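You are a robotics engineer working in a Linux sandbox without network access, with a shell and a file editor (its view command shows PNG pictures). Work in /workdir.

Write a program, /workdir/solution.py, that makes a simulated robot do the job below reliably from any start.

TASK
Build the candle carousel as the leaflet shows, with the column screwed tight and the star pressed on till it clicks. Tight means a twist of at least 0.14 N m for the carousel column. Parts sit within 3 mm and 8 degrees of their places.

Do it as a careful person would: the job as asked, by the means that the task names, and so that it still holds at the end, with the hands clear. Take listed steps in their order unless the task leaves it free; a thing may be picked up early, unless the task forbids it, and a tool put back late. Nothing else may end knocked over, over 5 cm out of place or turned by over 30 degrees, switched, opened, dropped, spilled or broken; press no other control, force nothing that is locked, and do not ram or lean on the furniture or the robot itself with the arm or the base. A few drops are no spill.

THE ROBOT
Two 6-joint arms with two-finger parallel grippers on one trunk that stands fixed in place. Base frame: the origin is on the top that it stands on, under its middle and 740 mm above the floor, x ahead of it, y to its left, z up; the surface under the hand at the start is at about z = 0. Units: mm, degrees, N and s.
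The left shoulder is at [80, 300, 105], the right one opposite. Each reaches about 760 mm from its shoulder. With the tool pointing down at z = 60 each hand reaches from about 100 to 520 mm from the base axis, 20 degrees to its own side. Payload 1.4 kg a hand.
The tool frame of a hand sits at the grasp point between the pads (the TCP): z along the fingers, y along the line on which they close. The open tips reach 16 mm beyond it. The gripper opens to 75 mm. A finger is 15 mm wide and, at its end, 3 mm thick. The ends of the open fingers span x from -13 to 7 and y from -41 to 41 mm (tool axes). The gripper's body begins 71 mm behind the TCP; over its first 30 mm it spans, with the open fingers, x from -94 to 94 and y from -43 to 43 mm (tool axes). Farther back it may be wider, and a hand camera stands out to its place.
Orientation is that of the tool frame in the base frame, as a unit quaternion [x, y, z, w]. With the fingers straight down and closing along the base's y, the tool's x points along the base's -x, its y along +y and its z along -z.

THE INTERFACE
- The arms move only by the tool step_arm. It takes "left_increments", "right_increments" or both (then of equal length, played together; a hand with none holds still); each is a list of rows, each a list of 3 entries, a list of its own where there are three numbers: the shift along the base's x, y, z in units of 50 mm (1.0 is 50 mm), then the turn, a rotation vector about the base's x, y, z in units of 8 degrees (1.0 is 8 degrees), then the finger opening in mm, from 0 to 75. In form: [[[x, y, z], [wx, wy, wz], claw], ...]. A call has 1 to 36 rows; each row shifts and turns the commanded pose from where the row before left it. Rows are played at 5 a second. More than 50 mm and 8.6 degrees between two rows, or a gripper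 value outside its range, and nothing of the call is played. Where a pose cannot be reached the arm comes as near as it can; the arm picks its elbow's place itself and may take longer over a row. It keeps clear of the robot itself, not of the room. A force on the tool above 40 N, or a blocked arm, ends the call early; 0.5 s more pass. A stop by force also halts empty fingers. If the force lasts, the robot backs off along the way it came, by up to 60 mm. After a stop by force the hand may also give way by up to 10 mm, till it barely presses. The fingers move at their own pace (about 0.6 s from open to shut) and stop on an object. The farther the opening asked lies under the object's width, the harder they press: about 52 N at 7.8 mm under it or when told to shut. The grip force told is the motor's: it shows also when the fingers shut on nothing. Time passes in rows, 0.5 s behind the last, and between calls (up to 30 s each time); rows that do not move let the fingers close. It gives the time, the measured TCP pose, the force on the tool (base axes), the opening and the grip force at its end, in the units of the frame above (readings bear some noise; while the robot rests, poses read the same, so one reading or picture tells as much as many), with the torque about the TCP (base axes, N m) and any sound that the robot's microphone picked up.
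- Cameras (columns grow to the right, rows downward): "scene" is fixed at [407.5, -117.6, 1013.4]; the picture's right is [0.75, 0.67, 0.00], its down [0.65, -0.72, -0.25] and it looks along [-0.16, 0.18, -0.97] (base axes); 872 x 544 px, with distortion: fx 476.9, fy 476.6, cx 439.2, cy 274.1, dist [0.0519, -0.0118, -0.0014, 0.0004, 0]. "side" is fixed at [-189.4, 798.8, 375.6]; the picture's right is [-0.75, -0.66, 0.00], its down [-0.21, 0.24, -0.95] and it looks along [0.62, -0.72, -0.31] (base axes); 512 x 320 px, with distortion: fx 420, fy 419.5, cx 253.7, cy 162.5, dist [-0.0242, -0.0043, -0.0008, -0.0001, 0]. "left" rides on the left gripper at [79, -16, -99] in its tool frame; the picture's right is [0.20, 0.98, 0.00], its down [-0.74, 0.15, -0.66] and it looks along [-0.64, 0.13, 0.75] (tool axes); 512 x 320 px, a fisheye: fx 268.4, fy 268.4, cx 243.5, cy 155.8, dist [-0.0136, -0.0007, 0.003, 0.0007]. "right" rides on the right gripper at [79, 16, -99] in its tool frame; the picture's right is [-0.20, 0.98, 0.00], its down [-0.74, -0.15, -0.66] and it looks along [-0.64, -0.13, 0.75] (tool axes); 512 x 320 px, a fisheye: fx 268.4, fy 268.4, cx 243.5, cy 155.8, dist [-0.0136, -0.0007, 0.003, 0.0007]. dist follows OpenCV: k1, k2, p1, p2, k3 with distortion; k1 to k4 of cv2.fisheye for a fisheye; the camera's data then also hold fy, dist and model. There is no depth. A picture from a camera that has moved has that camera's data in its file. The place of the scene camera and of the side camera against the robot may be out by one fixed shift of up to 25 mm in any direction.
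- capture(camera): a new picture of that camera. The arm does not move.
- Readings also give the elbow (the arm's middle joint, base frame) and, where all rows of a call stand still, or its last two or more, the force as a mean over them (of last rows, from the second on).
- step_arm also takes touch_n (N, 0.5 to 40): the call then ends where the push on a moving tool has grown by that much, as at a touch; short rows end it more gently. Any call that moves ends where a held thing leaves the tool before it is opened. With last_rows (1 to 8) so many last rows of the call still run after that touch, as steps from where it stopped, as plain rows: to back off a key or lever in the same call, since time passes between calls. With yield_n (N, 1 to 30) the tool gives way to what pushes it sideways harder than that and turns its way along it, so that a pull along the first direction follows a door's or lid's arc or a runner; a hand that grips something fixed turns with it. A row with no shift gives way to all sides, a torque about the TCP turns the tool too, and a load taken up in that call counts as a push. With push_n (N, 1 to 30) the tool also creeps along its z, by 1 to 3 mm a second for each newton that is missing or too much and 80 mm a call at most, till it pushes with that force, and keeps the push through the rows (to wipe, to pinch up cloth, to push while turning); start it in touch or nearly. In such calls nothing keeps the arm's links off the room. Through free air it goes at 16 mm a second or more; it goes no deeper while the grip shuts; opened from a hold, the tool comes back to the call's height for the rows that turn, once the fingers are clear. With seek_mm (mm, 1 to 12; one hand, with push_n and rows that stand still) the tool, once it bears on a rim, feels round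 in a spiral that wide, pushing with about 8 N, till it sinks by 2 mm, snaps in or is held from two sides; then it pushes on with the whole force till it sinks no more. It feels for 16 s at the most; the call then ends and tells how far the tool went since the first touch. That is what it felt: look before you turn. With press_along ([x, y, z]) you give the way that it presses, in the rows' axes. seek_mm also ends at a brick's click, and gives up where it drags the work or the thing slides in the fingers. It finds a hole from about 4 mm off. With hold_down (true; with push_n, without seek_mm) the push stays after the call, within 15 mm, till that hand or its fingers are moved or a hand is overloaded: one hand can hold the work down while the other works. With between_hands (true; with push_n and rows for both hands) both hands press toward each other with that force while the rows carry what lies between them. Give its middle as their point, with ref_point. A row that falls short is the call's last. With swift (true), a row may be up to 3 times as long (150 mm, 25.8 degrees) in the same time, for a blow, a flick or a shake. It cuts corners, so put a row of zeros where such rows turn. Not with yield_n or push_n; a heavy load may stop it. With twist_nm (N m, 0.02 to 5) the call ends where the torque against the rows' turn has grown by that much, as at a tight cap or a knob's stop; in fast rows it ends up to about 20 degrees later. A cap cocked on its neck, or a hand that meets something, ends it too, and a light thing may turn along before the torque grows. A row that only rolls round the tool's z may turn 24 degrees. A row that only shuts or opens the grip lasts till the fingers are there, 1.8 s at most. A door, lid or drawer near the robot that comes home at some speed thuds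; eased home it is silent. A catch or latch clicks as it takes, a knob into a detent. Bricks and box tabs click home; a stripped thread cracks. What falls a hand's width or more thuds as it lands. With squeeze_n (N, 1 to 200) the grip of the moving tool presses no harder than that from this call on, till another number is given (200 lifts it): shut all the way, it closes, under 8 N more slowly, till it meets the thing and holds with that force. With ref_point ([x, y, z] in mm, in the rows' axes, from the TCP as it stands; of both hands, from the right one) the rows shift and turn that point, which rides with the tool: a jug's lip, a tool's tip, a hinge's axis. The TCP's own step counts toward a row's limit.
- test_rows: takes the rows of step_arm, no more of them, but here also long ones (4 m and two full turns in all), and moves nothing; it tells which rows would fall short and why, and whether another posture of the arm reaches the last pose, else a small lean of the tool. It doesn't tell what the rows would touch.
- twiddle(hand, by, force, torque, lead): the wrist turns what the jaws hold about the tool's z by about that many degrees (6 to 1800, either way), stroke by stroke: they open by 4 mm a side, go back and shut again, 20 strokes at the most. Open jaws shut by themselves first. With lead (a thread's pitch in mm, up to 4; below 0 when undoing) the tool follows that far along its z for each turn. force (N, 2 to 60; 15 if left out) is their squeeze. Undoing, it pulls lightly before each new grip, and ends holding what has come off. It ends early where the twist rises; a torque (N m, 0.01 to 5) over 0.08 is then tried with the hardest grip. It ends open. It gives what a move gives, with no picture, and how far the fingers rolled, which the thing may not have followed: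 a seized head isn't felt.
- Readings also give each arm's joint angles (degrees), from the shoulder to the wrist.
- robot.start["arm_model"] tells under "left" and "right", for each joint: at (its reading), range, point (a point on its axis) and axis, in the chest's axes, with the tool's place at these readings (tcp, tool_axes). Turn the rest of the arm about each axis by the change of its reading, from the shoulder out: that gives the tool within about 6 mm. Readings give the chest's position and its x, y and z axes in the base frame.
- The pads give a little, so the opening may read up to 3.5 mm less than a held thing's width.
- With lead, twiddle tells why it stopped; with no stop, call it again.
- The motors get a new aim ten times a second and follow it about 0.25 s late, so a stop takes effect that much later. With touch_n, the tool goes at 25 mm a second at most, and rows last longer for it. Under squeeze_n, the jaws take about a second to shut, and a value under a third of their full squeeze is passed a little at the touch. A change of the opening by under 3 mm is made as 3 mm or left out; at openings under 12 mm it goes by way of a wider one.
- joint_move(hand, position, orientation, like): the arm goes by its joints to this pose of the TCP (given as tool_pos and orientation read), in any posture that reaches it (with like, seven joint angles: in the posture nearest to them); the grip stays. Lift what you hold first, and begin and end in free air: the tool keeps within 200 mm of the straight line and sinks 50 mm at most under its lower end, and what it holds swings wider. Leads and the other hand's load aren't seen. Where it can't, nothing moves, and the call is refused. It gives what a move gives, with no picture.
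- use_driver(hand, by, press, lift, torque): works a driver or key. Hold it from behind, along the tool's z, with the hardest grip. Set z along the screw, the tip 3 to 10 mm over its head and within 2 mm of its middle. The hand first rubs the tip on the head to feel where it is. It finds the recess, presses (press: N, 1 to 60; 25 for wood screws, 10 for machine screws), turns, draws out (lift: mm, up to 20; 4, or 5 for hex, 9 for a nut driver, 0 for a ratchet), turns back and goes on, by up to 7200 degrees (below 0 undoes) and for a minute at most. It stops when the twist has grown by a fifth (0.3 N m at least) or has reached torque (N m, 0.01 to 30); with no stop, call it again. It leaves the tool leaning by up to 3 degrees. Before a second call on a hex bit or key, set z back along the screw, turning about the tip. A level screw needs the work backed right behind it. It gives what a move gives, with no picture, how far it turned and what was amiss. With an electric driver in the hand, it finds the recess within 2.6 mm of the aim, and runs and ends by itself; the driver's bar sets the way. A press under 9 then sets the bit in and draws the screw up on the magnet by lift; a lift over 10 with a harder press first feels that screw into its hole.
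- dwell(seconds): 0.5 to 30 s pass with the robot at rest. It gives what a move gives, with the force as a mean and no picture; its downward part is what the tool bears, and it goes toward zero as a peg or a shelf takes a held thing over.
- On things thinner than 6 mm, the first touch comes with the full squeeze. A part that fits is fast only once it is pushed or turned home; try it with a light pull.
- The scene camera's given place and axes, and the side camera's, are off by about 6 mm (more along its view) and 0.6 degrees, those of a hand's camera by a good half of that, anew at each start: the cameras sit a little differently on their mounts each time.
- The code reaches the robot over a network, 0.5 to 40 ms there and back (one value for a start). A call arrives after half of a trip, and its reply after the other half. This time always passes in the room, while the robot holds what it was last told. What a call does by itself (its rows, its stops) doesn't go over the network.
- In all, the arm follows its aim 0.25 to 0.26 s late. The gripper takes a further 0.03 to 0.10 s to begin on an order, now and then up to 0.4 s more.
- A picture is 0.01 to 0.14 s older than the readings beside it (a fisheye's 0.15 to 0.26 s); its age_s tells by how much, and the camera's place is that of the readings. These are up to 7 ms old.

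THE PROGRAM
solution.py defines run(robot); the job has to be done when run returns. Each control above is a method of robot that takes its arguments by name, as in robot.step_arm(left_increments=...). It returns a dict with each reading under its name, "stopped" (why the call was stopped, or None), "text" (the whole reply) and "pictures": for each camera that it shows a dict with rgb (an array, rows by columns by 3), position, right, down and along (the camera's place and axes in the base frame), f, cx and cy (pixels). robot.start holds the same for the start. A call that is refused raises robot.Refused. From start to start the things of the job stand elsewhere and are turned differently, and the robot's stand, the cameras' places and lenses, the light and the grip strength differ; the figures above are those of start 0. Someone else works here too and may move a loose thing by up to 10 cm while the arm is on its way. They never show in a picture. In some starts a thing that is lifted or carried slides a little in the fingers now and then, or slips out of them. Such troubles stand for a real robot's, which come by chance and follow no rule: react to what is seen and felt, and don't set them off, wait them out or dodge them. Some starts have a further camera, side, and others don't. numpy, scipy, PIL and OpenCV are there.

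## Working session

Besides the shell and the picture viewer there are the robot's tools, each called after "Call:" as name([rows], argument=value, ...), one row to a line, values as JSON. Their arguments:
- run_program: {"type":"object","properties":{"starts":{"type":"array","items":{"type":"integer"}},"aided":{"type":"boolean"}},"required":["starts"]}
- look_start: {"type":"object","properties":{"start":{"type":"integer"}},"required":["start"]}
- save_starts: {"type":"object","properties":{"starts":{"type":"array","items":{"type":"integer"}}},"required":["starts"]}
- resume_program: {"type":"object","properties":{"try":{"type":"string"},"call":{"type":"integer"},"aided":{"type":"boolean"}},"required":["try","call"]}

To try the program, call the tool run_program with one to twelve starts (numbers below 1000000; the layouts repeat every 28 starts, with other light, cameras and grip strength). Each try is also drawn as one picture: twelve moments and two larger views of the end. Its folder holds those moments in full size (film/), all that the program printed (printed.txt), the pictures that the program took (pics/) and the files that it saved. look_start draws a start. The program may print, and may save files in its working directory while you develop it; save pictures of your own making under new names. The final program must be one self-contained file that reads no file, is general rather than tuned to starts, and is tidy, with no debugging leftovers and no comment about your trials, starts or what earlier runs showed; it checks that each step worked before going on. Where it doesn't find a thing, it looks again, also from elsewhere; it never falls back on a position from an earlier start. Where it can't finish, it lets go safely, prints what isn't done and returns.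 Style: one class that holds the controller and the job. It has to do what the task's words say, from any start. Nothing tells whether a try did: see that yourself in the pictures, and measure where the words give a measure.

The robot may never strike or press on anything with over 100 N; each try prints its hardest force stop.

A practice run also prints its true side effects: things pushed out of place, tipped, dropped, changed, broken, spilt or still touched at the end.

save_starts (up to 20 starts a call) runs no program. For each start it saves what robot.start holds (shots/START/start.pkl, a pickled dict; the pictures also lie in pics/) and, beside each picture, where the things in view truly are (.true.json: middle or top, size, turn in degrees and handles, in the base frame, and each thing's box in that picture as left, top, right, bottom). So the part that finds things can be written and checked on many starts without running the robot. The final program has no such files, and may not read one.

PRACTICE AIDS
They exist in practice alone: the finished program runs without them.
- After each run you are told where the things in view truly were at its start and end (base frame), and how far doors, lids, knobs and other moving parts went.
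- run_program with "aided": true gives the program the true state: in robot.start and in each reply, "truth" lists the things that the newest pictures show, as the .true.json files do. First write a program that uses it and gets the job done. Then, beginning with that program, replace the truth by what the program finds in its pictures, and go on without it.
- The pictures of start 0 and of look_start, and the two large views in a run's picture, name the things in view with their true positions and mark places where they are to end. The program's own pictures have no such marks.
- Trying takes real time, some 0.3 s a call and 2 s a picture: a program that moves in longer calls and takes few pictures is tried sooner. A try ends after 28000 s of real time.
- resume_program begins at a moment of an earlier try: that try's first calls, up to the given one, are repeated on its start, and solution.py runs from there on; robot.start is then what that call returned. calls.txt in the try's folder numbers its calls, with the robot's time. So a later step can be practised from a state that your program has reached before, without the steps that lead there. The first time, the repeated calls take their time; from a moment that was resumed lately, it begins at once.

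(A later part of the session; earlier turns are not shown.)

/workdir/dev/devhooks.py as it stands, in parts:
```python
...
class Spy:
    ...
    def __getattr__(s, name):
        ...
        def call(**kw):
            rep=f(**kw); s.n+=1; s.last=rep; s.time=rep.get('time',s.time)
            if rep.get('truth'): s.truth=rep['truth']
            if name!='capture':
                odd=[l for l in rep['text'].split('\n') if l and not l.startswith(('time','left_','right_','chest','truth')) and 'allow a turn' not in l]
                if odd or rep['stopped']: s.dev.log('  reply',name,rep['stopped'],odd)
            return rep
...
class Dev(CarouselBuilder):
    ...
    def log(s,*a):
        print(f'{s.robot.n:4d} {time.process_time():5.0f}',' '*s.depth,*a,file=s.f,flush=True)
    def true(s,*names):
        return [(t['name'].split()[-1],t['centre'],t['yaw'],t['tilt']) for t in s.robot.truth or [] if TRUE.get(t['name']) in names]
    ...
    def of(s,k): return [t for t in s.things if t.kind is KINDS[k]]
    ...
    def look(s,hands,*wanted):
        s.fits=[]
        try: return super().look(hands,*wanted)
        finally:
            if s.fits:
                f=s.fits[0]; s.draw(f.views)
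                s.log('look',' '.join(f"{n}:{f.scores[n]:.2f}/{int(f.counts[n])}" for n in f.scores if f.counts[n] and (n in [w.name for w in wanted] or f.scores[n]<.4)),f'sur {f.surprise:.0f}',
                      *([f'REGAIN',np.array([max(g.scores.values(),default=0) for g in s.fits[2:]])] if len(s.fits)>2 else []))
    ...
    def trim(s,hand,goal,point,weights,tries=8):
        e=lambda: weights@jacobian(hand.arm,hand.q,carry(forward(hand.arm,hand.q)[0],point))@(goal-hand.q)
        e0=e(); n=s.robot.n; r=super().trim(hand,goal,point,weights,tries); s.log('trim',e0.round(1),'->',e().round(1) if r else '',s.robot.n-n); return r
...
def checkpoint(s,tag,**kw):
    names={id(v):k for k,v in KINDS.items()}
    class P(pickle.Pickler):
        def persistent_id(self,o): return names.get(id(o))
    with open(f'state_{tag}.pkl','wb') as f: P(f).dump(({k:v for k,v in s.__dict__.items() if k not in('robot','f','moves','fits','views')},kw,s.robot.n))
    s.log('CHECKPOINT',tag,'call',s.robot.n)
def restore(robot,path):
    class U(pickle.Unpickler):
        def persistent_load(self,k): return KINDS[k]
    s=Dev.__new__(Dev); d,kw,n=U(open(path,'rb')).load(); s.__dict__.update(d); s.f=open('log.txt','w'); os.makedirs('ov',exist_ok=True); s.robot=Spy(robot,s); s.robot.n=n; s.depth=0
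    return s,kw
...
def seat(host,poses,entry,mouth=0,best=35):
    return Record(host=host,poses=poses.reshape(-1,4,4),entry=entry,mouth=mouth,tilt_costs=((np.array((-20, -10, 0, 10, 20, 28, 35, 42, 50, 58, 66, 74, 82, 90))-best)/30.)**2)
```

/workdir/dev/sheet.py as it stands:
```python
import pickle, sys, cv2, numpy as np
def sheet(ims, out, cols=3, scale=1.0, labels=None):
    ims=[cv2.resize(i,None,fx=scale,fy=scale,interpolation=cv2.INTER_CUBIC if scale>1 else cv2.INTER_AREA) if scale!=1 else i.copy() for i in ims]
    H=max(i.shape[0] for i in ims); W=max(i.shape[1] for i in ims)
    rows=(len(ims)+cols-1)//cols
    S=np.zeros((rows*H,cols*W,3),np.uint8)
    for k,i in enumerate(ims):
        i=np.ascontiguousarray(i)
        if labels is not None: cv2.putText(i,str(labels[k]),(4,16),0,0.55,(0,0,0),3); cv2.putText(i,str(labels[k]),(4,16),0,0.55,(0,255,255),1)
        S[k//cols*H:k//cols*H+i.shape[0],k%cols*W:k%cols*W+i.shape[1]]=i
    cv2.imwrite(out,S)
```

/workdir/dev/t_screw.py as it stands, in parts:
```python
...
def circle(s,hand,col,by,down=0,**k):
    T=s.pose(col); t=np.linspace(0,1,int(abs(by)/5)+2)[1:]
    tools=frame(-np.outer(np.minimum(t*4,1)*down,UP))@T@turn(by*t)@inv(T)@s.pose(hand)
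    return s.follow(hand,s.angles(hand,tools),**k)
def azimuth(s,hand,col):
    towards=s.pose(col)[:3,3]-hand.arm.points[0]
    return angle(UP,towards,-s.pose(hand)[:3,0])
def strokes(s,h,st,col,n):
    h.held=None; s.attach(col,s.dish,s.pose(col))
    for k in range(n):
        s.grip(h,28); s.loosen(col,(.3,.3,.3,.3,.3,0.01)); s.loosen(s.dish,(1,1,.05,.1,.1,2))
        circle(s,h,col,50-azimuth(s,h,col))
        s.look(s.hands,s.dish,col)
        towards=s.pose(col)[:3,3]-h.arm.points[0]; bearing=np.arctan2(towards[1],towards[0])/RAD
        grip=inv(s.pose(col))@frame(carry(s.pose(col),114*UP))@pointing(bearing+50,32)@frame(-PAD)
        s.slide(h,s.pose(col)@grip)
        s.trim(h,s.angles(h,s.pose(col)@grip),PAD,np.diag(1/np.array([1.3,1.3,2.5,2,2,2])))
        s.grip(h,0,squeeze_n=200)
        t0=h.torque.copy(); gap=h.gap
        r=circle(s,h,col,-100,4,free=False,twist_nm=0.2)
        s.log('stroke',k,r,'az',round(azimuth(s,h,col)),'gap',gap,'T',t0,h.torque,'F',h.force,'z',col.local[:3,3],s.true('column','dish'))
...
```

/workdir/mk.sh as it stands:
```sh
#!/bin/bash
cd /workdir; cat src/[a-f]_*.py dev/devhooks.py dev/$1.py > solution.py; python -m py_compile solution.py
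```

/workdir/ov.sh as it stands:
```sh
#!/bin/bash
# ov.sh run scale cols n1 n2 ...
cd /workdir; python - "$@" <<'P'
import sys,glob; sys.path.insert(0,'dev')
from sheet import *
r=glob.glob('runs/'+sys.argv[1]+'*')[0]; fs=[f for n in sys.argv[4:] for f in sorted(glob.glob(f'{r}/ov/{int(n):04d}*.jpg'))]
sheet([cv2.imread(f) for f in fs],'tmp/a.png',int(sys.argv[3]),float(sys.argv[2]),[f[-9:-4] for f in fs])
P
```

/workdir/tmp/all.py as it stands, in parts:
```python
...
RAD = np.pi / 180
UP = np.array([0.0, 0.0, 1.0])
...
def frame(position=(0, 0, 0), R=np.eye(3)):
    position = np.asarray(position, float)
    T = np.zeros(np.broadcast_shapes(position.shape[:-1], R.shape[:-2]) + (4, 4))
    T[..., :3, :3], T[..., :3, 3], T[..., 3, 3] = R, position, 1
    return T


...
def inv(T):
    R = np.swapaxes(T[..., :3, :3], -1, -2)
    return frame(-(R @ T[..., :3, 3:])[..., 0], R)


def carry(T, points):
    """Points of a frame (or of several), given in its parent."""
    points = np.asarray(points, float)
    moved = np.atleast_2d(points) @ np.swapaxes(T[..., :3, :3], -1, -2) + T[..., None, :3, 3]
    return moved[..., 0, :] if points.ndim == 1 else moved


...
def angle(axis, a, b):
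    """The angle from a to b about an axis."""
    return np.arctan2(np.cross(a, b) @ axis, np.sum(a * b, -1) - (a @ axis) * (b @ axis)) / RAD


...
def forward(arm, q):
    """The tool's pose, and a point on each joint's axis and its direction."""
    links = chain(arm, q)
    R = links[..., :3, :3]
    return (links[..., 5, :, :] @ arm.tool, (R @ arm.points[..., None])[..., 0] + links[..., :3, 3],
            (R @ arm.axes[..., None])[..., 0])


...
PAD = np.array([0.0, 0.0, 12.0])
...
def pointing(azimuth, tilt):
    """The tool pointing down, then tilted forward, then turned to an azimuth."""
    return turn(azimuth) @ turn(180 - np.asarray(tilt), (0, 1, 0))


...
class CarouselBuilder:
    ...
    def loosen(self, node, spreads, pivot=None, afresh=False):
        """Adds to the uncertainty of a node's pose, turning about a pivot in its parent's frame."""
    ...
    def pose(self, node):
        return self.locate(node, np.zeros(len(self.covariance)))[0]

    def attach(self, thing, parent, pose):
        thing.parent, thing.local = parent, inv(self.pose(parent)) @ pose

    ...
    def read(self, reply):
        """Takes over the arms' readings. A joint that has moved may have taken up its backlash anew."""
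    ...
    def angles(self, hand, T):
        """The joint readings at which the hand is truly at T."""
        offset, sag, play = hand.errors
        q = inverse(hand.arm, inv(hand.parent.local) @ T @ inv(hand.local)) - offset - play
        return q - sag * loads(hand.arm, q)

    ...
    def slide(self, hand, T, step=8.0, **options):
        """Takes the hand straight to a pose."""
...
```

```bash
cd /workdir && sed -n '/CHECKPOINT/,$p' runs/013_start0/log.txt | grep -v -e trim -e look | cut -c1-260
```

```text
  60     7  CHECKPOINT col call 60
  68     8    reply step_arm stopped in row 6 (right hand): the torque grew by the amount asked; the commanded pose is now the measured one ['stopped in row 6 (right hand): the torque grew by the amount asked; the commanded pose is now the measured one']
  68     8  stroke 0 stopped in row 6 (right hand): the torque grew by the amount asked; the commanded pose is now the measured one az 31 gap 7.0 T [-0.05  0.15  0.01] [-0.22  0.27 -0.03] F [-2.  -1.4 -0.6] z [ 0.32 -0.06 18.15] [('dish', [316.0, 99.0, 21.0], 
  75     8    reply step_arm stopped in row 4 (right hand): the torque grew by the amount asked; the commanded pose is now the measured one ['stopped in row 4 (right hand): the torque grew by the amount asked; the commanded pose is now the measured one']
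  75     8  stroke 1 stopped in row 4 (right hand): the torque grew by the amount asked; the commanded pose is now the measured one az 39 gap 7.0 T [ 0.01 -0.02 -0.01] [-0.09  0.2  -0.02] F [-2.1 -1.9 -0.6] z [ 0.4   0.05 18.15] [('dish', [316.0, 99.0, 21.0], 
  82     8  stroke 2 None az -49 gap 7.0 T [ 0.01 -0.07 -0.03] [-0.23 -0.02 -0.01] F [-1.  -1.6  0.9] z [ 0.45  0.09 18.15] [('dish', [316.0, 99.0, 21.0], -78.0, 0), ('column', [316.0, 99.0, 115.0], 170.0, 0)]
  90     9    reply step_arm stopped in row 3 (right hand): the torque grew by the amount asked; the commanded pose is now the measured one ['stopped in row 3 (right hand): the torque grew by the amount asked; the commanded pose is now the measured one']
  90     9  stroke 3 stopped in row 3 (right hand): the torque grew by the amount asked; the commanded pose is now the measured one az 44 gap 7.0 T [-0.01  0.03 -0.01] [-0.21  0.27 -0.05] F [-2.1 -1.4  0.5] z [ 0.45  0.01 17.95] [('dish', [316.0, 99.0, 21.0], 
  97     9    reply step_arm stopped in row 4 (right hand): the torque grew by the amount asked; the commanded pose is now the measured one ['stopped in row 4 (right hand): the torque grew by the amount asked; the commanded pose is now the measured one']
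  97     9  stroke 4 stopped in row 4 (right hand): the torque grew by the amount asked; the commanded pose is now the measured one az 40 gap 7.0 T [0.03 0.08 0.03] [-0.08  0.24 -0.03] F [-3.4 -2.3  0.2] z [ 0.44 -0.06 17.85] [('dish', [316.0, 99.0, 21.0], -78
 104    10    reply step_arm stopped in row 3 (right hand): the torque grew by the amount asked; the commanded pose is now the measured one ['stopped in row 3 (right hand): the torque grew by the amount asked; the commanded pose is now the measured one']
 104    10  stroke 5 stopped in row 3 (right hand): the torque grew by the amount asked; the commanded pose is now the measured one az 43 gap 7.0 T [-0.04  0.07 -0.01] [-0.25  0.2  -0.01] F [-1.7 -1.7 -1. ] z [ 0.43  0.   17.74] [('dish', [316.0, 99.0, 21.0], 
 112    10  stroke 6 None az -49 gap 7.0 T [-0.07  0.24  0.05] [ 0.04 -0.1   0.01] F [-2.7 -6.3 -0.2] z [ 0.46  0.09 17.69] [('dish', [316.0, 99.0, 21.0], -78.0, 0), ('column', [316.0, 99.0, 114.0], 49.0, 0)]
 119    11    reply step_arm stopped in row 4 (right hand): the torque grew by the amount asked; the commanded pose is now the measured one ['stopped in row 4 (right hand): the torque grew by the amount asked; the commanded pose is now the measured one']
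 119    11  stroke 7 stopped in row 4 (right hand): the torque grew by the amount asked; the commanded pose is now the measured one az 38 gap 7.0 T [ 0.07 -0.04 -0.01] [-0.11  0.26 -0.08] F [-3.1 -3.7  0.9] z [ 0.45 -0.01 17.51] [('dish', [316.0, 99.0, 21.0], 
 126    11    reply step_arm stopped in row 7 (right hand): the torque grew by the amount asked; the commanded pose is now the measured one ['stopped in row 7 (right hand): the torque grew by the amount asked; the commanded pose is now the measured one']
 126    11  stroke 8 stopped in row 7 (right hand): the torque grew by the amount asked; the commanded pose is now the measured one az 29 gap 7.2 T [0.06 0.01 0.03] [ 0.06  0.15 -0.08] F [-2.2 -3.   0.5] z [ 0.48  0.04 17.39] [('dish', [316.0, 99.0, 21.0], -78
 133    12    reply step_arm stopped in row 5 (right hand): the torque grew by the amount asked; the commanded pose is now the measured one ['stopped in row 5 (right hand): the torque grew by the amount asked; the commanded pose is now the measured one']
 133    12  stroke 9 stopped in row 5 (right hand): the torque grew by the amount asked; the commanded pose is now the measured one az 37 gap 7.0 T [-0.04  0.09  0.06] [-0.19  0.23  0.  ] F [-1.6 -1.  -0.4] z [ 0.45 -0.05 17.3 ] [('dish', [316.0, 99.0, 21.0], 
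 142    12    reply step_arm stopped in row 5 (right hand): the torque grew by the amount asked; the commanded pose is now the measured one ['stopped in row 5 (right hand): the torque grew by the amount asked; the commanded pose is now the measured one']
 142    12  stroke 10 stopped in row 5 (right hand): the torque grew by the amount asked; the commanded pose is now the measured one az 39 gap 7.2 T [ 0.06 -0.02  0.03] [-0.04  0.29 -0.06] F [-2.3 -3.7  0.2] z [ 0.48  0.03 17.19] [('dish', [316.0, 99.0, 21.0],
 149    13    reply step_arm stopped in row 3 (right hand): the torque grew by the amount asked; the commanded pose is now the measured one ['stopped in row 3 (right hand): the torque grew by the amount asked; the commanded pose is now the measured one']
 149    13  stroke 11 stopped in row 3 (right hand): the torque grew by the amount asked; the commanded pose is now the measured one az 43 gap 7.0 T [0.   0.04 0.01] [-0.17  0.28 -0.03] F [-2.8 -2.2  0.2] z [ 0.5   0.01 17.16] [('dish', [316.0, 99.0, 21.0], -7
 156    13    reply step_arm stopped in row 4 (right hand): the torque grew by the amount asked; the commanded pose is now the measured one ['stopped in row 4 (right hand): the torque grew by the amount asked; the commanded pose is now the measured one']
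 156    13  stroke 12 stopped in row 4 (right hand): the torque grew by the amount asked; the commanded pose is now the measured one az 39 gap 7.0 T [0.04 0.   0.04] [-0.09  0.21  0.  ] F [-1.9 -2.4  0.3] z [ 0.45 -0.02 17.2 ] [('dish', [316.0, 99.0, 21.0], -7
 166    14  stroke 13 None az -50 gap 7.2 T [-0.02  0.02 -0.04] [ 0.03 -0.14  0.01] F [-2.  -2.9 -0.2] z [ 0.53  0.11 17.15] [('dish', [316.0, 99.0, 21.0], -78.0, 0), ('column', [316.0, 99.0, 114.0], -127.0, 0)]
 173    14    reply step_arm stopped in row 4 (right hand): the torque grew by the amount asked; the commanded pose is now the measured one ['stopped in row 4 (right hand): the torque grew by the amount asked; the commanded pose is now the measured one']
 173    14  stroke 14 stopped in row 4 (right hand): the torque grew by the amount asked; the commanded pose is now the measured one az 40 gap 7.0 T [-0.04  0.07 -0.02] [-0.14  0.23 -0.02] F [-3.1 -2.7  0. ] z [ 0.51  0.03 16.94] [('dish', [316.0, 99.0, 21.0],
 180    14    reply step_arm stopped in row 11 (right hand): the torque grew by the amount asked; the commanded pose is now the measured one ['stopped in row 11 (right hand): the torque grew by the amount asked; the commanded pose is now the measured one']
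 180    14  stroke 15 stopped in row 11 (right hand): the torque grew by the amount asked; the commanded pose is now the measured one az 12 gap 7.0 T [0.01 0.1  0.1 ] [-0.04  0.35 -0.02] F [-0.4 -1.2 -0.4] z [ 0.52  0.   16.81] [('dish', [316.0, 99.0, 21.0], -
```

```bash
cd /workdir && python - <<'E'
p='dev/devhooks.py'; s=open(p).read()
s=s.replace("""if odd or rep['stopped']: s.dev.log('  reply',name,rep['stopped'],odd)""","""if odd or rep['stopped']: s.dev.log('  reply',[l.replace('; the commanded pose is now the measured one','') for l in odd] or rep['stopped'])""")
open(p,'w').write(s)
p='dev/t_screw.py'; s=open(p).read()
a=s.index('def strokes')
s=s[:a]+'''def regrip(s,h,col,az,height=114,tilt=32,squeeze=200):
    s.grip(h,28 if height>100 else 44); s.loosen(col,(.3,.3,.5,.3,.3,0.01)); s.loosen(s.dish,(1,1,.05,.1,.1,2))
    circle(s,h,col,az-azimuth(s,h,col))
    s.look(s.hands,s.dish,col)
    towards=s.pose(col)[:3,3]-h.arm.points[0]; bearing=np.arctan2(towards[1],towards[0])/RAD
    grip=inv(s.pose(col))@frame(carry(s.pose(col),height*UP))@pointing(bearing+az,tilt)@frame(-PAD)
    s.slide(h,s.pose(col)@grip)
    s.trim(h,s.angles(h,s.pose(col)@grip),PAD,np.diag(1/np.array([1.3,1.3,2.5,2,2,2])))
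    s.grip(h,0,squeeze_n=squeeze)
def brief(s): return [(t[1],t[2]) for t in s.true('column','dish')]
def strokes(s,h,st,col,n):
    h.held=None; s.attach(col,s.dish,s.pose(col))
    for k in range(n):
        regrip(s,h,col,60)
        if col.local[2,3]<14.6: return
        r=circle(s,h,col,-120,4,free=False)
        s.log('stroke',k,r,'az',round(azimuth(s,h,col)),'T',h.torque,'F',h.force,'z',col.local[:3,3],brief(s))
def plain(s,h,col,by,rows,**k):
    ref=(carry(s.pose(col),114*UP)-s.pose(h)[:3,3]).tolist()
    rep=s.read(s.robot.step_arm(**{h.side+'_increments':[[[0,0,0],[0,0,by/rows/8],float(h.opening)]]*rows+[[[0,0,0],[0,0,0],float(h.opening)]]*3},ref_point=ref,**k))
    s.log('plain',by,k,'az',round(azimuth(s,h,col),1),'T',h.torque,'F',h.force,brief(s))
    h.aim=forward(h.arm,h.q)[0]
def run(robot):
    s,kw=restore(robot,'/workdir/runs/013_start0/state_col.pkl'); h=kw['h']; st=kw['st']
    try:
        col=s.of('column')[0]
        strokes(s,h,st,col,16)
        s.checkpoint('near',h=h,st=st)
        for k in range(3):
            for j in range(8):
                circle(s,h,col,-12,1.5 if j<2 else 0,free=False); s.robot.capture(camera='scene')
                s.log('az',round(azimuth(s,h,col),1),'T',h.torque,'F',h.force,brief(s))
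            if abs(s.true('dish')[0][2]+78)>3: break
            regrip(s,h,col,60)
    except Exception:
        s.log(traceback.format_exc())
'''
open(p,'w').write(s)
E
./mk.sh t_screw
```

```text
(no output)
```

Call:
resume_program(try="013_start0", call=60, aided=true)

```text
start 0: the program ran to its end; ended at 344 s after 143 calls; force stops 0; side effects: chime column is still touched; picture: runs/014_start0/film.png
truly, at the start (base frame, mm): carousel dish middle [316.0, 99.0, 21.0], turned -78.0 degrees; short red candle middle [270.0, 416.0, 51.0], turned -90.0 degrees; short red candle middle [270.0, 372.0, 51.0], turned -90.0 degrees; short red candle middle [270.0, 328.0, 51.0], turned -90.0 degrees; short red candle middle [270.0, 284.0, 51.0], turned -90.0 degrees; bell yoke middle [259.0, -118.0, 23.0], turned -17.0 degrees; chime bell middle [216.0, -197.0, 20.0], turned 78.0 degrees; chime bell middle [374.0, -283.0, 20.0], turned -86.0 degrees; carousel collar middle [379.0, 306.0, 19.0], turned 54.0 degrees; vane wheel middle [496.0, -212.0, 19.0], turned 115.0 degrees; carousel column middle [430.0, -45.0, 97.0], turned -90.0 degrees; top star middle [328.0, 465.0, 15.0], turned -45.0 degrees; candle rack middle [270.0, 350.0, 18.0], turned -90.0 degrees; carousel leaflet middle [600.0, 301.0, 133.0], turned -89.0 degrees; blue prep board middle [340.0, 100.0, 4.0], turned -90.0 degrees
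truly, at the end (base frame, mm): carousel dish middle [316.0, 98.0, 21.0], turned -79.0 degrees; short red candle middle [270.0, 416.0, 51.0], turned -90.0 degrees; short red candle middle [270.0, 372.0, 51.0], turned -90.0 degrees; short red candle middle [270.0, 328.0, 51.0], turned -90.0 degrees; short red candle middle [270.0, 284.0, 51.0], turned -90.0 degrees; bell yoke middle [259.0, -118.0, 23.0], turned -17.0 degrees; chime bell middle [216.0, -197.0, 20.0], turned 78.0 degrees; chime bell middle [374.0, -283.0, 20.0], turned -86.0 degrees; carousel collar middle [379.0, 306.0, 19.0], turned 54.0 degrees; vane wheel middle [496.0, -212.0, 19.0], turned 115.0 degrees; carousel column middle [315.0, 98.0, 111.0], turned -58.0 degrees; top star middle [328.0, 465.0, 15.0], turned -45.0 degrees; blue prep board middle [340.0, 100.0, 4.0], turned -90.0 degrees; candle rack middle [270.0, 350.0, 18.0], turned -90.0 degrees; carousel leaflet middle [600.0, 301.0, 133.0], turned -89.0 degrees
```

```bash
cd /workdir
grep -v -e trim -e look runs/014_start0/log.txt | cut -c1-200
```

```text
  68     1  stroke 0 None az -60 T [-0.28  0.16  0.02] F [2.4 6.8 4.4] z [ 0.39 -0.02 18.19] [([316.0, 99.0, 21.0], -78.0), ([316.0, 99.0, 115.0], 177.0)]
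  77     1  stroke 1 None az -60 T [-0.18 -0.09  0.05] F [0.  2.2 2. ] z [ 0.47 -0.05 17.96] [([316.0, 99.0, 21.0], -78.0), ([316.0, 99.0, 114.0], 59.0)]
  85     2  stroke 2 None az -60 T [-0.19 -0.2   0.04] F [-2.1 -4.6  0.6] z [ 0.55 -0.02 17.59] [([316.0, 99.0, 21.0], -78.0), ([316.0, 99.0, 114.0], -59.0)]
  92     2  stroke 3 None az -60 T [-0.06 -0.04 -0.01] F [-1.5 -3.3  0.7] z [ 0.55  0.01 17.18] [([316.0, 99.0, 21.0], -78.0), ([316.0, 99.0, 114.0], -178.0)]
  99     3  stroke 4 None az -60 T [-0.3  -0.1  -0.04] F [3.1 7.3 5.4] z [ 0.64  0.09 16.74] [([316.0, 99.0, 21.0], -78.0), ([316.0, 99.0, 113.0], 65.0)]
 106     4  stroke 5 None az -60 T [-0.27  0.07  0.05] F [3.6 7.2 5.2] z [ 0.69  0.11 16.3 ] [([316.0, 99.0, 21.0], -78.0), ([316.0, 99.0, 113.0], -52.0)]
 113     4  stroke 6 None az -59 T [-0.25  0.01  0.01] F [2.2 6.8 3.9] z [ 0.82  0.19 15.9 ] [([316.0, 99.0, 21.0], -78.0), ([316.0, 98.0, 112.0], -168.0)]
 122     4  stroke 7 None az -59 T [ 0.11 -0.09  0.07] F [-1.4 -2.5 -0.1] z [ 0.89  0.19 15.48] [([316.0, 99.0, 21.0], -78.0), ([316.0, 99.0, 112.0], 74.0)]
 129     5  stroke 8 None az -60 T [ 0.02 -0.12  0.12] F [-0.4 -0.5 -0.1] z [ 0.93  0.17 15.06] [([316.0, 99.0, 21.0], -78.0), ([316.0, 99.0, 111.0], -45.0)]
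 135     5  CHECKPOINT near call 135
 137     6  az 48.8 T [-0.26  0.37  0.14] F [3.9 3.7 3.2] [([316.0, 99.0, 21.0], -78.0), ([316.0, 98.0, 111.0], -53.0)]
 139     6  az 37.1 T [-0.34  0.33  0.1 ] F [3.3 4.8 5.1] [([316.0, 99.0, 21.0], -78.0), ([316.0, 98.0, 111.0], -57.0)]
 141     6  az 25.1 T [0.04 0.24 0.07] F [-1.  -1.5  0. ] [([316.0, 99.0, 21.0], -78.0), ([316.0, 99.0, 111.0], -57.0)]
 143     6  az 13.8 T [-0.04  0.3   0.13] F [2.1 1.6 1.3] [([316.0, 98.0, 21.0], -78.0), ([316.0, 98.0, 111.0], -57.0)]
 145     6  az 2.1 T [-0.09  0.35  0.11] F [2.7 2.  2.4] [([316.0, 98.0, 21.0], -78.0), ([316.0, 98.0, 111.0], -57.0)]
 147     6  az -9.4 T [0.07 0.17 0.15] F [ 0.2 -3.1  0.3] [([316.0, 98.0, 21.0], -78.0), ([316.0, 98.0, 111.0], -57.0)]
 149     6  az -20.8 T [0.1  0.14 0.13] F [ 0.7 -1.   1.3] [([316.0, 98.0, 21.0], -78.0), ([316.0, 98.0, 111.0], -57.0)]
 151     6  az -32.7 T [ 0.31 -0.19  0.04] F [-1.9 -5.1  0. ] [([316.0, 98.0, 21.0], -79.0), ([316.0, 98.0, 111.0], -57.0)]
 159     6  az 49.0 T [ 0.09 -0.01  0.12] F [-4.8 -6.8 -0.3] [([316.0, 98.0, 21.0], -79.0), ([316.0, 98.0, 111.0], -57.0)]
 161     6  az 37.7 T [-0.17  0.17  0.14] F [1.4 0.5 0.7] [([316.0, 98.0, 21.0], -79.0), ([316.0, 98.0, 111.0], -57.0)]
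 163     6  az 26.2 T [-0.13  0.33  0.16] F [3.4 3.2 2.6] [([316.0, 98.0, 21.0], -79.0), ([316.0, 98.0, 111.0], -57.0)]
 165     6  az 15.2 T [-0.14  0.24  0.09] F [5.  4.1 3.5] [([316.0, 98.0, 21.0], -79.0), ([316.0, 98.0, 111.0], -57.0)]
 167     6  az 4.0 T [0.   0.11 0.1 ] F [-0.2 -0.4  0.4] [([316.0, 98.0, 21.0], -79.0), ([316.0, 98.0, 111.0], -58.0)]
 169     6  az -7.6 T [0.16 0.03 0.06] F [0.5 1.3 0. ] [([316.0, 98.0, 21.0], -79.0), ([316.0, 98.0, 111.0], -58.0)]
 171     6  az -18.7 T [ 0.28 -0.01  0.12] F [-2.9 -6.  -0.8] [([316.0, 98.0, 21.0], -79.0), ([316.0, 98.0, 111.0], -58.0)]
 173     7  az -30.8 T [0.13 0.21 0.05] F [ 0.4 -1.6 -0.8] [([316.0, 98.0, 21.0], -79.0), ([316.0, 98.0, 111.0], -58.0)]
 181     7  az 48.5 T [-0.13  0.2   0.1 ] F [-0.8 -2.6  0. ] [([316.0, 98.0, 21.0], -79.0), ([316.0, 98.0, 111.0], -58.0)]
 183     7  az 36.8 T [-0.3   0.38  0.11] F [5.  3.8 4.6] [([316.0, 98.0, 21.0], -79.0), ([316.0, 98.0, 111.0], -58.0)]
 185     7  az 24.6 T [ 0.11  0.07 -0.05] F [-4.4 -5.4  0.1] [([316.0, 98.0, 21.0], -79.0), ([316.0, 98.0, 111.0], -58.0)]
 187     7  az 13.2 T [-0.19  0.46  0.15] F [4.3 2.8 3.7] [([316.0, 98.0, 21.0], -79.0), ([315.0, 98.0, 111.0], -58.0)]
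 189     7  az 1.5 T [-0.16  0.23  0.1 ] F [2.5 2.4 3.2] [([316.0, 98.0, 21.0], -79.0), ([315.0, 98.0, 111.0], -58.0)]
 191     7  az -10.0 T [-0.07  0.07  0.18] F [3.2 3.  2.7] [([316.0, 98.0, 21.0], -79.0), ([316.0, 98.0, 111.0], -58.0)]
 193     7  az -21.1 T [0.14 0.02 0.21] F [-1.3 -4.8 -0.1] [([316.0, 98.0, 21.0], -79.0), ([315.0, 98.0, 111.0], -58.0)]
 195     7  az -33.1 T [ 0.44 -0.22  0.  ] F [-1.4 -3.5  0.9] [([316.0, 98.0, 21.0], -79.0), ([316.0, 98.0, 111.0], -58.0)]
```

```bash
cd /workdir
python - <<'E'
p='dev/t_screw.py'; s=open(p).read()
a=s.index('def run')
s=s[:a]+'''def run(robot):
    s,kw=restore(robot,'/workdir/runs/014_start0/state_near.pkl'); h=kw['h']; st=kw['st']
    try:
        col=s.of('column')[0]
        for sq,down in ((10,0),(20,0),(30,3),(200,8)):
            regrip(s,h,col,40,72,35,sq); s.log('squeeze',sq,'gap',h.gap,s.robot.last['right_grip_force'],'T',h.torque)
            for j in range(6):
                circle(s,h,col,-8,down if j<1 else 0,free=False); s.robot.capture(camera='scene')
                s.log('az',round(azimuth(s,h,col),1),'T',h.torque,'F',h.force,brief(s))
            s.grip(h,44); s.look(s.hands,s.dish,col)
    except Exception:
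        s.log(traceback.format_exc())
'''
open(p,'w').write(s)
E
./mk.sh t_screw
```

```text
(no output)
```

Call:
resume_program(try="014_start0", call=135, aided=true)

```text
start 0: the program ran to its end; ended at 338 s after 60 calls; force stops 0; side effects: chime column is still touched; picture: runs/015_start0/film.png
truly, at the start (base frame, mm): carousel dish middle [316.0, 99.0, 21.0], turned -78.0 degrees; short red candle middle [270.0, 416.0, 51.0], turned -90.0 degrees; short red candle middle [270.0, 372.0, 51.0], turned -90.0 degrees; short red candle middle [270.0, 328.0, 51.0], turned -90.0 degrees; short red candle middle [270.0, 284.0, 51.0], turned -90.0 degrees; bell yoke middle [259.0, -118.0, 23.0], turned -17.0 degrees; chime bell middle [216.0, -197.0, 20.0], turned 78.0 degrees; chime bell middle [374.0, -283.0, 20.0], turned -86.0 degrees; carousel collar middle [379.0, 306.0, 19.0], turned 54.0 degrees; vane wheel middle [496.0, -212.0, 19.0], turned 115.0 degrees; carousel column middle [430.0, -45.0, 97.0], turned -90.0 degrees; top star middle [328.0, 465.0, 15.0], turned -45.0 degrees; candle rack middle [270.0, 350.0, 18.0], turned -90.0 degrees; carousel leaflet middle [600.0, 301.0, 133.0], turned -89.0 degrees; blue prep board middle [340.0, 100.0, 4.0], turned -90.0 degrees
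truly, at the end (base frame, mm): carousel dish middle [356.0, 103.0, 21.0], turned -51.0 degrees; short red candle middle [270.0, 416.0, 51.0], turned -90.0 degrees; short red candle middle [270.0, 372.0, 51.0], turned -90.0 degrees; short red candle middle [270.0, 328.0, 51.0], turned -90.0 degrees; short red candle middle [270.0, 284.0, 51.0], turned -90.0 degrees; bell yoke middle [259.0, -118.0, 23.0], turned -17.0 degrees; chime bell middle [216.0, -197.0, 20.0], turned 78.0 degrees; chime bell middle [374.0, -283.0, 20.0], turned -86.0 degrees; carousel collar middle [379.0, 306.0, 19.0], turned 54.0 degrees; vane wheel middle [496.0, -212.0, 19.0], turned 115.0 degrees; carousel column middle [356.0, 103.0, 111.0], turned -36.0 degrees; top star middle [328.0, 466.0, 15.0], turned -45.0 degrees; blue prep board middle [340.0, 101.0, 4.0], turned -90.0 degrees; candle rack middle [270.0, 350.0, 18.0], turned -90.0 degrees; carousel leaflet middle [600.0, 301.0, 133.0], turned -89.0 degrees
```

```bash
cd /workdir && grep -v -e trim runs/015_start0/log.txt | cut -c1-160
```

```text
 139     1  look dish:0.70/1208 column:0.64/458 candle 2:0.28/26 star:0.16/15 sur 3
 149     1  squeeze 10 gap 25.6 6.6 T [ 0.2  -0.1  -0.02]
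 151     2  az 34.8 T [ 0.28 -0.04  0.07] F [-1.6 -2.8 10.7] [([316.0, 99.0, 21.0], -78.0), ([316.0, 99.0, 111.0], -46.0)]
 153     2  az 26.6 T [ 0.57 -0.32  0.01] F [-5.7 -7.6  7.6] [([316.0, 99.0, 21.0], -78.0), ([316.0, 99.0, 111.0], -48.0)]
 155     2  az 18.3 T [ 0.22 -0.31 -0.02] F [-5.1 -6.3  7.6] [([316.0, 99.0, 21.0], -78.0), ([316.0, 99.0, 111.0], -48.0)]
 157     2  az 10.7 T [0.07 0.08 0.1 ] F [-2.4 -2.1 11.4] [([316.0, 99.0, 21.0], -78.0), ([316.0, 99.0, 111.0], -49.0)]
 159     2  az 2.4 T [ 0.3  -0.01  0.04] F [-2.5 -2.1  8.6] [([316.0, 99.0, 21.0], -78.0), ([316.0, 99.0, 111.0], -49.0)]
 161     2  az -6.1 T [ 0.58 -0.3   0.15] F [-3.  -5.5  8.1] [([316.0, 99.0, 21.0], -78.0), ([317.0, 99.0, 111.0], -50.0)]
 164     2  look dish:0.67/1231 column:0.58/471 sur 14
 168     3  look dish:0.73/1278 column:0.64/474 sur 9
 178     3  squeeze 20 gap 25.6 19.4 T [ 0.95 -0.69 -0.02]
 180     3  az 34.9 T [ 1.02 -0.29  0.07] F [-4.5 -7.1 17.5] [([317.0, 101.0, 21.0], -78.0), ([317.0, 101.0, 111.0], -58.0)]
 182     3  az 26.9 T [0.54 0.01 0.13] F [-7.  -9.4 16.8] [([317.0, 101.0, 21.0], -78.0), ([317.0, 101.0, 111.0], -64.0)]
 184     3  az 18.2 T [ 0.7  -0.1   0.03] F [-6.3 -7.4 17.6] [([317.0, 101.0, 21.0], -78.0), ([318.0, 101.0, 111.0], -64.0)]
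 186     3  az 9.9 T [0.73 0.   0.26] F [-5.8 -9.2 17.4] [([318.0, 101.0, 21.0], -78.0), ([318.0, 101.0, 111.0], -64.0)]
 188     3  az 0.6 T [0.44 0.12 0.02] F [-7.6 -8.8 16.6] [([318.0, 101.0, 21.0], -78.0), ([318.0, 101.0, 111.0], -64.0)]
 190     3  az -9.2 T [0.78 0.15 0.18] F [-8.  -8.  16.7] [([318.0, 101.0, 21.0], -78.0), ([318.0, 102.0, 111.0], -64.0)]
 193     5  look dish:0.35/1274 column:0.40/473 sur 10 REGAIN [0.55 0.48 0.55 0.85 0.58 0.28 0.38 0.85]
 195     5  Traceback (most recent call last):
  File "solution.py", line 1326, in run
    regrip(s,h,col,40,72,35,sq); s.log('squeeze',sq,'gap',h.gap,s.robot.last['right_grip_force'],'T',h.torque)
    ~~~~~~^^^^^^^^^^^^^^^^^^^^^
  File "solution.py", line 1301, in regrip
    circle(s,h,col,az-azimuth(s,h,col))
    ~~~~~~^^^^^^^^^^^^^^^^^^^^^^^^^^^^^
  File "solution.py", line 1295, in circle
    return s.follow(hand,s.angles(hand,tools),**k)
           ~~~~~~~~^^^^^^^^^^^^^^^^^^^^^^^^^^^^^^^
  File "solution.py", line 1272, in logged_follow
    try: return CarouselBuilder.follow(s,hand,path,extra,free,**k)
                ~~~~~~~~~~~~~~~~~~~~~~^^^^^^^^^^^^^^^^^^^^^^^^^^^^
  File "solution.py", line 801, in follow
    raise RuntimeError(f"the {hand.name} was held up: {stopped}")
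RuntimeError: the right hand was held up: None
```

```bash
cd /workdir && ./ov.sh 015 0.6 2 163 164 167 168
```

```text
(no output)
```

View /workdir/tmp/a.png

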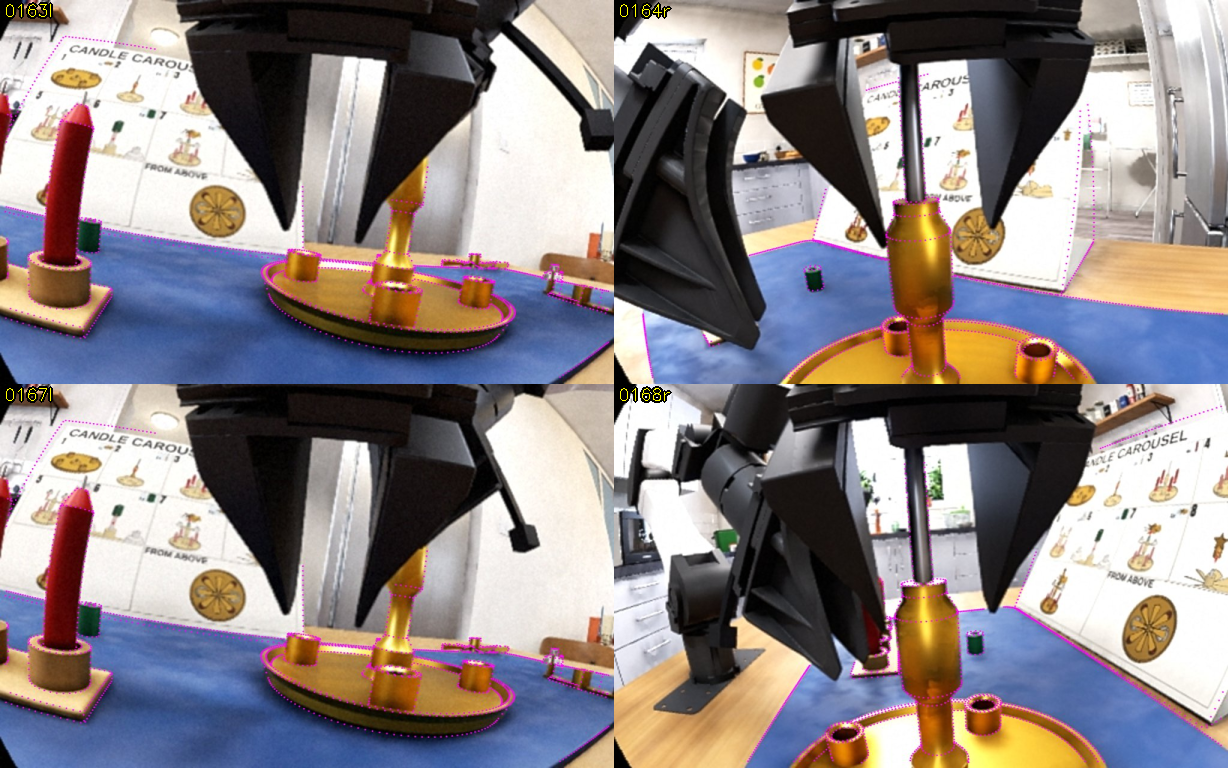

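```bash
cd /workdir
python - <<'E'
p='dev/t_screw.py'; s=open(p).read()
a=s.index('def run')
s=s[:a]+'''def run(robot):
    s,kw=restore(robot,'/workdir/runs/014_start0/state_near.pkl'); h=kw['h']; st=kw['st']
    try:
        col=s.of('column')[0]
        for sq,down in ((12,0),(20,0),(30,0),(30,6),(40,10),(200,16)):
            regrip(s,h,col,30,78,55,sq); s.log('squeeze',sq,'gap',h.gap,s.robot.last['right_grip_force'],'T',h.torque)
            for j in range(6):
                circle(s,h,col,-7,down if j<1 else 0,free=False); s.robot.capture(camera='scene')
                s.log('az',round(azimuth(s,h,col),1),'T',h.torque,'F',h.force,brief(s))
                if abs(s.true('dish')[0][2]-angle(UP,np.array([1.,0,0]),s.pose(s.dish)[:3,0]))>10: break
            s.grip(h,44); s.loosen(s.dish,(2,2,0,0,0,8)); s.look(s.hands,s.dish,col)
    except Exception:
        s.log(traceback.format_exc())
'''
open(p,'w').write(s)
E
./mk.sh t_screw
```

```text
(no output)
```

Call:
resume_program(try="014_start0", call=135, aided=true)

```text
start 0: the program ran to its end; ended at 379 s after 120 calls; force stops 0; side effects: none; picture: runs/016_start0/film.png
truly, at the start (base frame, mm): carousel dish middle [316.0, 99.0, 21.0], turned -78.0 degrees; short red candle middle [270.0, 416.0, 51.0], turned -90.0 degrees; short red candle middle [270.0, 372.0, 51.0], turned -90.0 degrees; short red candle middle [270.0, 328.0, 51.0], turned -90.0 degrees; short red candle middle [270.0, 284.0, 51.0], turned -90.0 degrees; bell yoke middle [259.0, -118.0, 23.0], turned -17.0 degrees; chime bell middle [216.0, -197.0, 20.0], turned 78.0 degrees; chime bell middle [374.0, -283.0, 20.0], turned -86.0 degrees; carousel collar middle [379.0, 306.0, 19.0], turned 54.0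 degrees; vane wheel middle [496.0, -212.0, 19.0], turned 115.0 degrees; carousel column middle [430.0, -45.0, 97.0], turned -90.0 degrees; top star middle [328.0, 465.0, 15.0], turned -45.0 degrees; candle rack middle [270.0, 350.0, 18.0], turned -90.0 degrees; carousel leaflet middle [600.0, 301.0, 133.0], turned -89.0 degrees; blue prep board middle [340.0, 100.0, 4.0], turned -90.0 degrees
truly, at the end (base frame, mm): carousel dish middle [291.0, 85.0, 21.0], turned -114.0 degrees; short red candle middle [270.0, 416.0, 51.0], turned -90.0 degrees; short red candle middle [270.0, 372.0, 51.0], turned -90.0 degrees; short red candle middle [270.0, 328.0, 51.0], turned -90.0 degrees; short red candle middle [270.0, 284.0, 51.0], turned -90.0 degrees; bell yoke middle [259.0, -118.0, 23.0], turned -17.0 degrees; chime bell middle [216.0, -197.0, 20.0], turned 78.0 degrees; chime bell middle [374.0, -283.0, 20.0], turned -86.0 degrees; carousel collar middle [379.0, 306.0, 19.0], turned 54.0 degrees; vane wheel middle [496.0, -212.0, 19.0], turned 115.0 degrees; carousel column middle [291.0, 85.0, 111.0], turned -99.0 degrees; top star middle [328.0, 465.0, 15.0], turned -45.0 degrees; blue prep board middle [340.0, 100.0, 4.0], turned -90.0 degrees; candle rack middle [270.0, 350.0, 18.0], turned -90.0 degrees; carousel leaflet middle [600.0, 301.0, 133.0], turned -89.0 degrees
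```

```bash
cd /workdir && grep -v -e trim runs/016_start0/log.txt | cut -c1-160 | sed 's/\.0//g'
```

```text
 139     1  look dish:0.71/1180 column:0.66/453 star:0.26/51 sur 2
 141     1  squeeze 12 gap 25.6 11 T [-08  06 -02]
 143     1  az 23.7 T [-01 -03  0.14] F [1.  0.1 0.8] [([316, 99, 21], -78), ([316, 99, 111], -51)]
 145     1  az 17.6 T [ 05 -02  07] F [0.5 0.6 1.1] [([316, 99, 21], -78), ([316, 99, 111], -55)]
 147     1  az 11.1 T [-02  0.12  02] F [1.6 1.  2.3] [([316, 99, 21], -78), ([316, 99, 111], -55)]
 149     1  az 4.5 T [-08  06  0.12] F [1.6 0.  0.1] [([316, 99, 21], -78), ([316, 99, 111], -55)]
 151     1  az -1.6 T [-04  09  0.12] F [2.5 1.  0.2] [([316, 99, 21], -78), ([316, 99, 111], -56)]
 153     1  az -8.7 T [ 0.11 -03  02] F [-0.3 -1.6 -0.4] [([316, 99, 21], -78), ([316, 99, 111], -56)]
 156     2  look dish:0.68/1300 column:0.57/455 sur 5
 160     2  look dish:0.68/1412 column:0.56/452 star:0.38/52 sur 4
 164     2  squeeze 20 gap 25.6 20.4 T [-07 -0.1  -06]
 166     2  az 24.3 T [ 08 -0.14  08] F [-1.3 -0.5  1.5] [([316, 99, 21], -78), ([316, 99, 111], -59)]
 168     2  az 18.2 T [0.   05 0.19] F [1.1 0.  0.5] [([316, 99, 21], -78), ([316, 99, 111], -59)]
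 170     2  az 12.5 T [ 0.24 -02  0.2 ] F [-1.  -3.5  0.1] [([316, 99, 21], -78), ([316, 99, 111], -64)]
 172     2  az 6.2 T [0.   0.13 0.22] F [ 1.3 -0.1  1.9] [([316, 98, 21], -78), ([316, 98, 111], -64)]
 174     2  az 0.1 T [0.1  01 0.15] F [-0.1 -1.8 -0.8] [([316, 98, 21], -78), ([316, 98, 111], -64)]
 176     2  az -6.1 T [0.22 05 0.24] F [-0.5 -3.7 -1.8] [([316, 98, 21], -78), ([316, 99, 111], -64)]
 179     3  look dish:0.69/1297 column:0.58/457 sur 3
 183     4  look dish:0.66/1428 column:0.53/450 star:0.39/53 sur 3
 185     4  squeeze 30 gap 25.4 30.8 T [ 0.11 -01  0.  ]
 187     4  az 24.9 T [-05  0.19  0.26] F [2.1 2.4 1.1] [([315, 97, 21], -81), ([315, 97, 111], -66)]
 189     4  az 18.8 T [-04  0.12  0.25] F [ 2.9 -0.3  1.6] [([314, 95, 21], -83), ([314, 95, 111], -68)]
 191     4  az 12.6 T [09 0.15 0.23] F [ 2.1  1.4 -0.2] [([314, 95, 21], -83), ([314, 95, 111], -69)]
 193     4  az 6.2 T [09 0.19 0.18] F [0.9 0.4 0.3] [([312, 94, 21], -85), ([312, 94, 111], -71)]
 195     4  az 0.5 T [0.16 0.17 0.27] F [-0.3 -2.4 -0.2] [([310, 93, 21], -88), ([310, 93, 111], -73)]
 197     4  az -6 T [04 09 0.17] F [ 0.4  0.2 -1.1] [([310, 93, 21], -88), ([310, 93, 111], -74)]
 200     5  look dish:0.23/1331 column:0.30/454 sur 5 REGAIN [0.67 0.46 0.67 0.87 0.59 0.27 0.31 0.87]
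 204     6  look dish:0.70/1425 column:0.54/462 candle 2:0.28/6 sur 3
 206     6  squeeze 30 gap 25.2 30.2 T [08 04 04]
 208     6  az 25 T [0.11 08 0.22] F [ 0.6 -1.9  2.2] [([310, 93, 21], -88), ([310, 93, 111], -74)]
 210     6  az 18.8 T [0.14 0.18 0.2 ] F [-1.3 -2.5 -1.8] [([309, 91, 21], -90), ([309, 91, 111], -75)]
 212     6  az 12.9 T [09 07 0.19] F [ 2.4 -0.5  0.7] [([308, 90, 21], -91), ([308, 90, 111], -77)]
 214     6  az 6.5 T [0.1  0.12 09] F [ 1.   0.1 -1.1] [([308, 90, 21], -92), ([308, 90, 111], -77)]
 216     6  az 0.4 T [06 0.16 0.25] F [ 0.7 -1.3  0.6] [([308, 89, 21], -92), ([308, 89, 111], -78)]
 218     6  az -5.6 T [03 06 0.22] F [ 0.3 -2.3 -0.7] [([307, 88, 21], -94), ([306, 88, 111], -79)]
 221     7  look dish:0.42/1226 column:0.44/453 sur 6
 225     7  look dish:0.62/1364 column:0.53/458 sur 6
 227     7  squeeze 40 gap 25.4 35.9 T [-07  04  07]
 229     7  az 25.2 T [-0.11  0.15  0.26] F [ 2.1 -1.3  3.2] [([307, 88, 21], -94), ([306, 88, 111], -79)]
 231     7  az 18.8 T [02 0.12 0.15] F [ 0.4 -0.4 -0.7] [([306, 88, 21], -94), ([306, 88, 111], -79)]
 233     7  az 12.7 T [02 0.17 0.27] F [0.8 0.2 0. ] [([304, 86, 21], -97), ([304, 86, 111], -82)]
 235     7  az 7.4 T [-07  0.19  0.32] F [ 0.7 -1.8  1.5] [([302, 85, 21], -100), ([302, 85, 111], -85)]
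 237     7  az 2.2 T [03 04 0.31] F [ 0.3 -3.   0. ] [([298, 86, 21], -104), ([298, 86, 111], -89)]
 240     9  look dish:0.22/1357 column:08/469 sur 6 REGAIN [0.66 0.44 0.66 0.87 0.6  0.36 0.28 0.87]
 244     9  look dish:0.67/1398 column:0.53/486 sur 2
 246     9  squeeze 200 gap 25.2 52.6 T [02 0.1  07]
 248     9  az 24.9 T [-08  0.25  0.33] F [ 0.9 -1.   5.2] [([298, 86, 21], -104), ([298, 86, 111], -89)]
 250     9  az 19.1 T [-07  0.11  0.29] F [0.9 0.2 0.7] [([294, 87, 21], -109), ([294, 87, 111], -94)]
 252     9  az 13.6 T [-03  08  0.39] F [2.2 1.3 2.2] [([291, 85, 21], -114), ([291, 85, 111], -99)]
 255    11  look dish:0.28/1460 column:0.17/492 star:0.23/7 sur 9 REGAIN [0.66 0.44 0.56 0.85 0.85 0.56 0.31 0.25 0.86 0.86]
```

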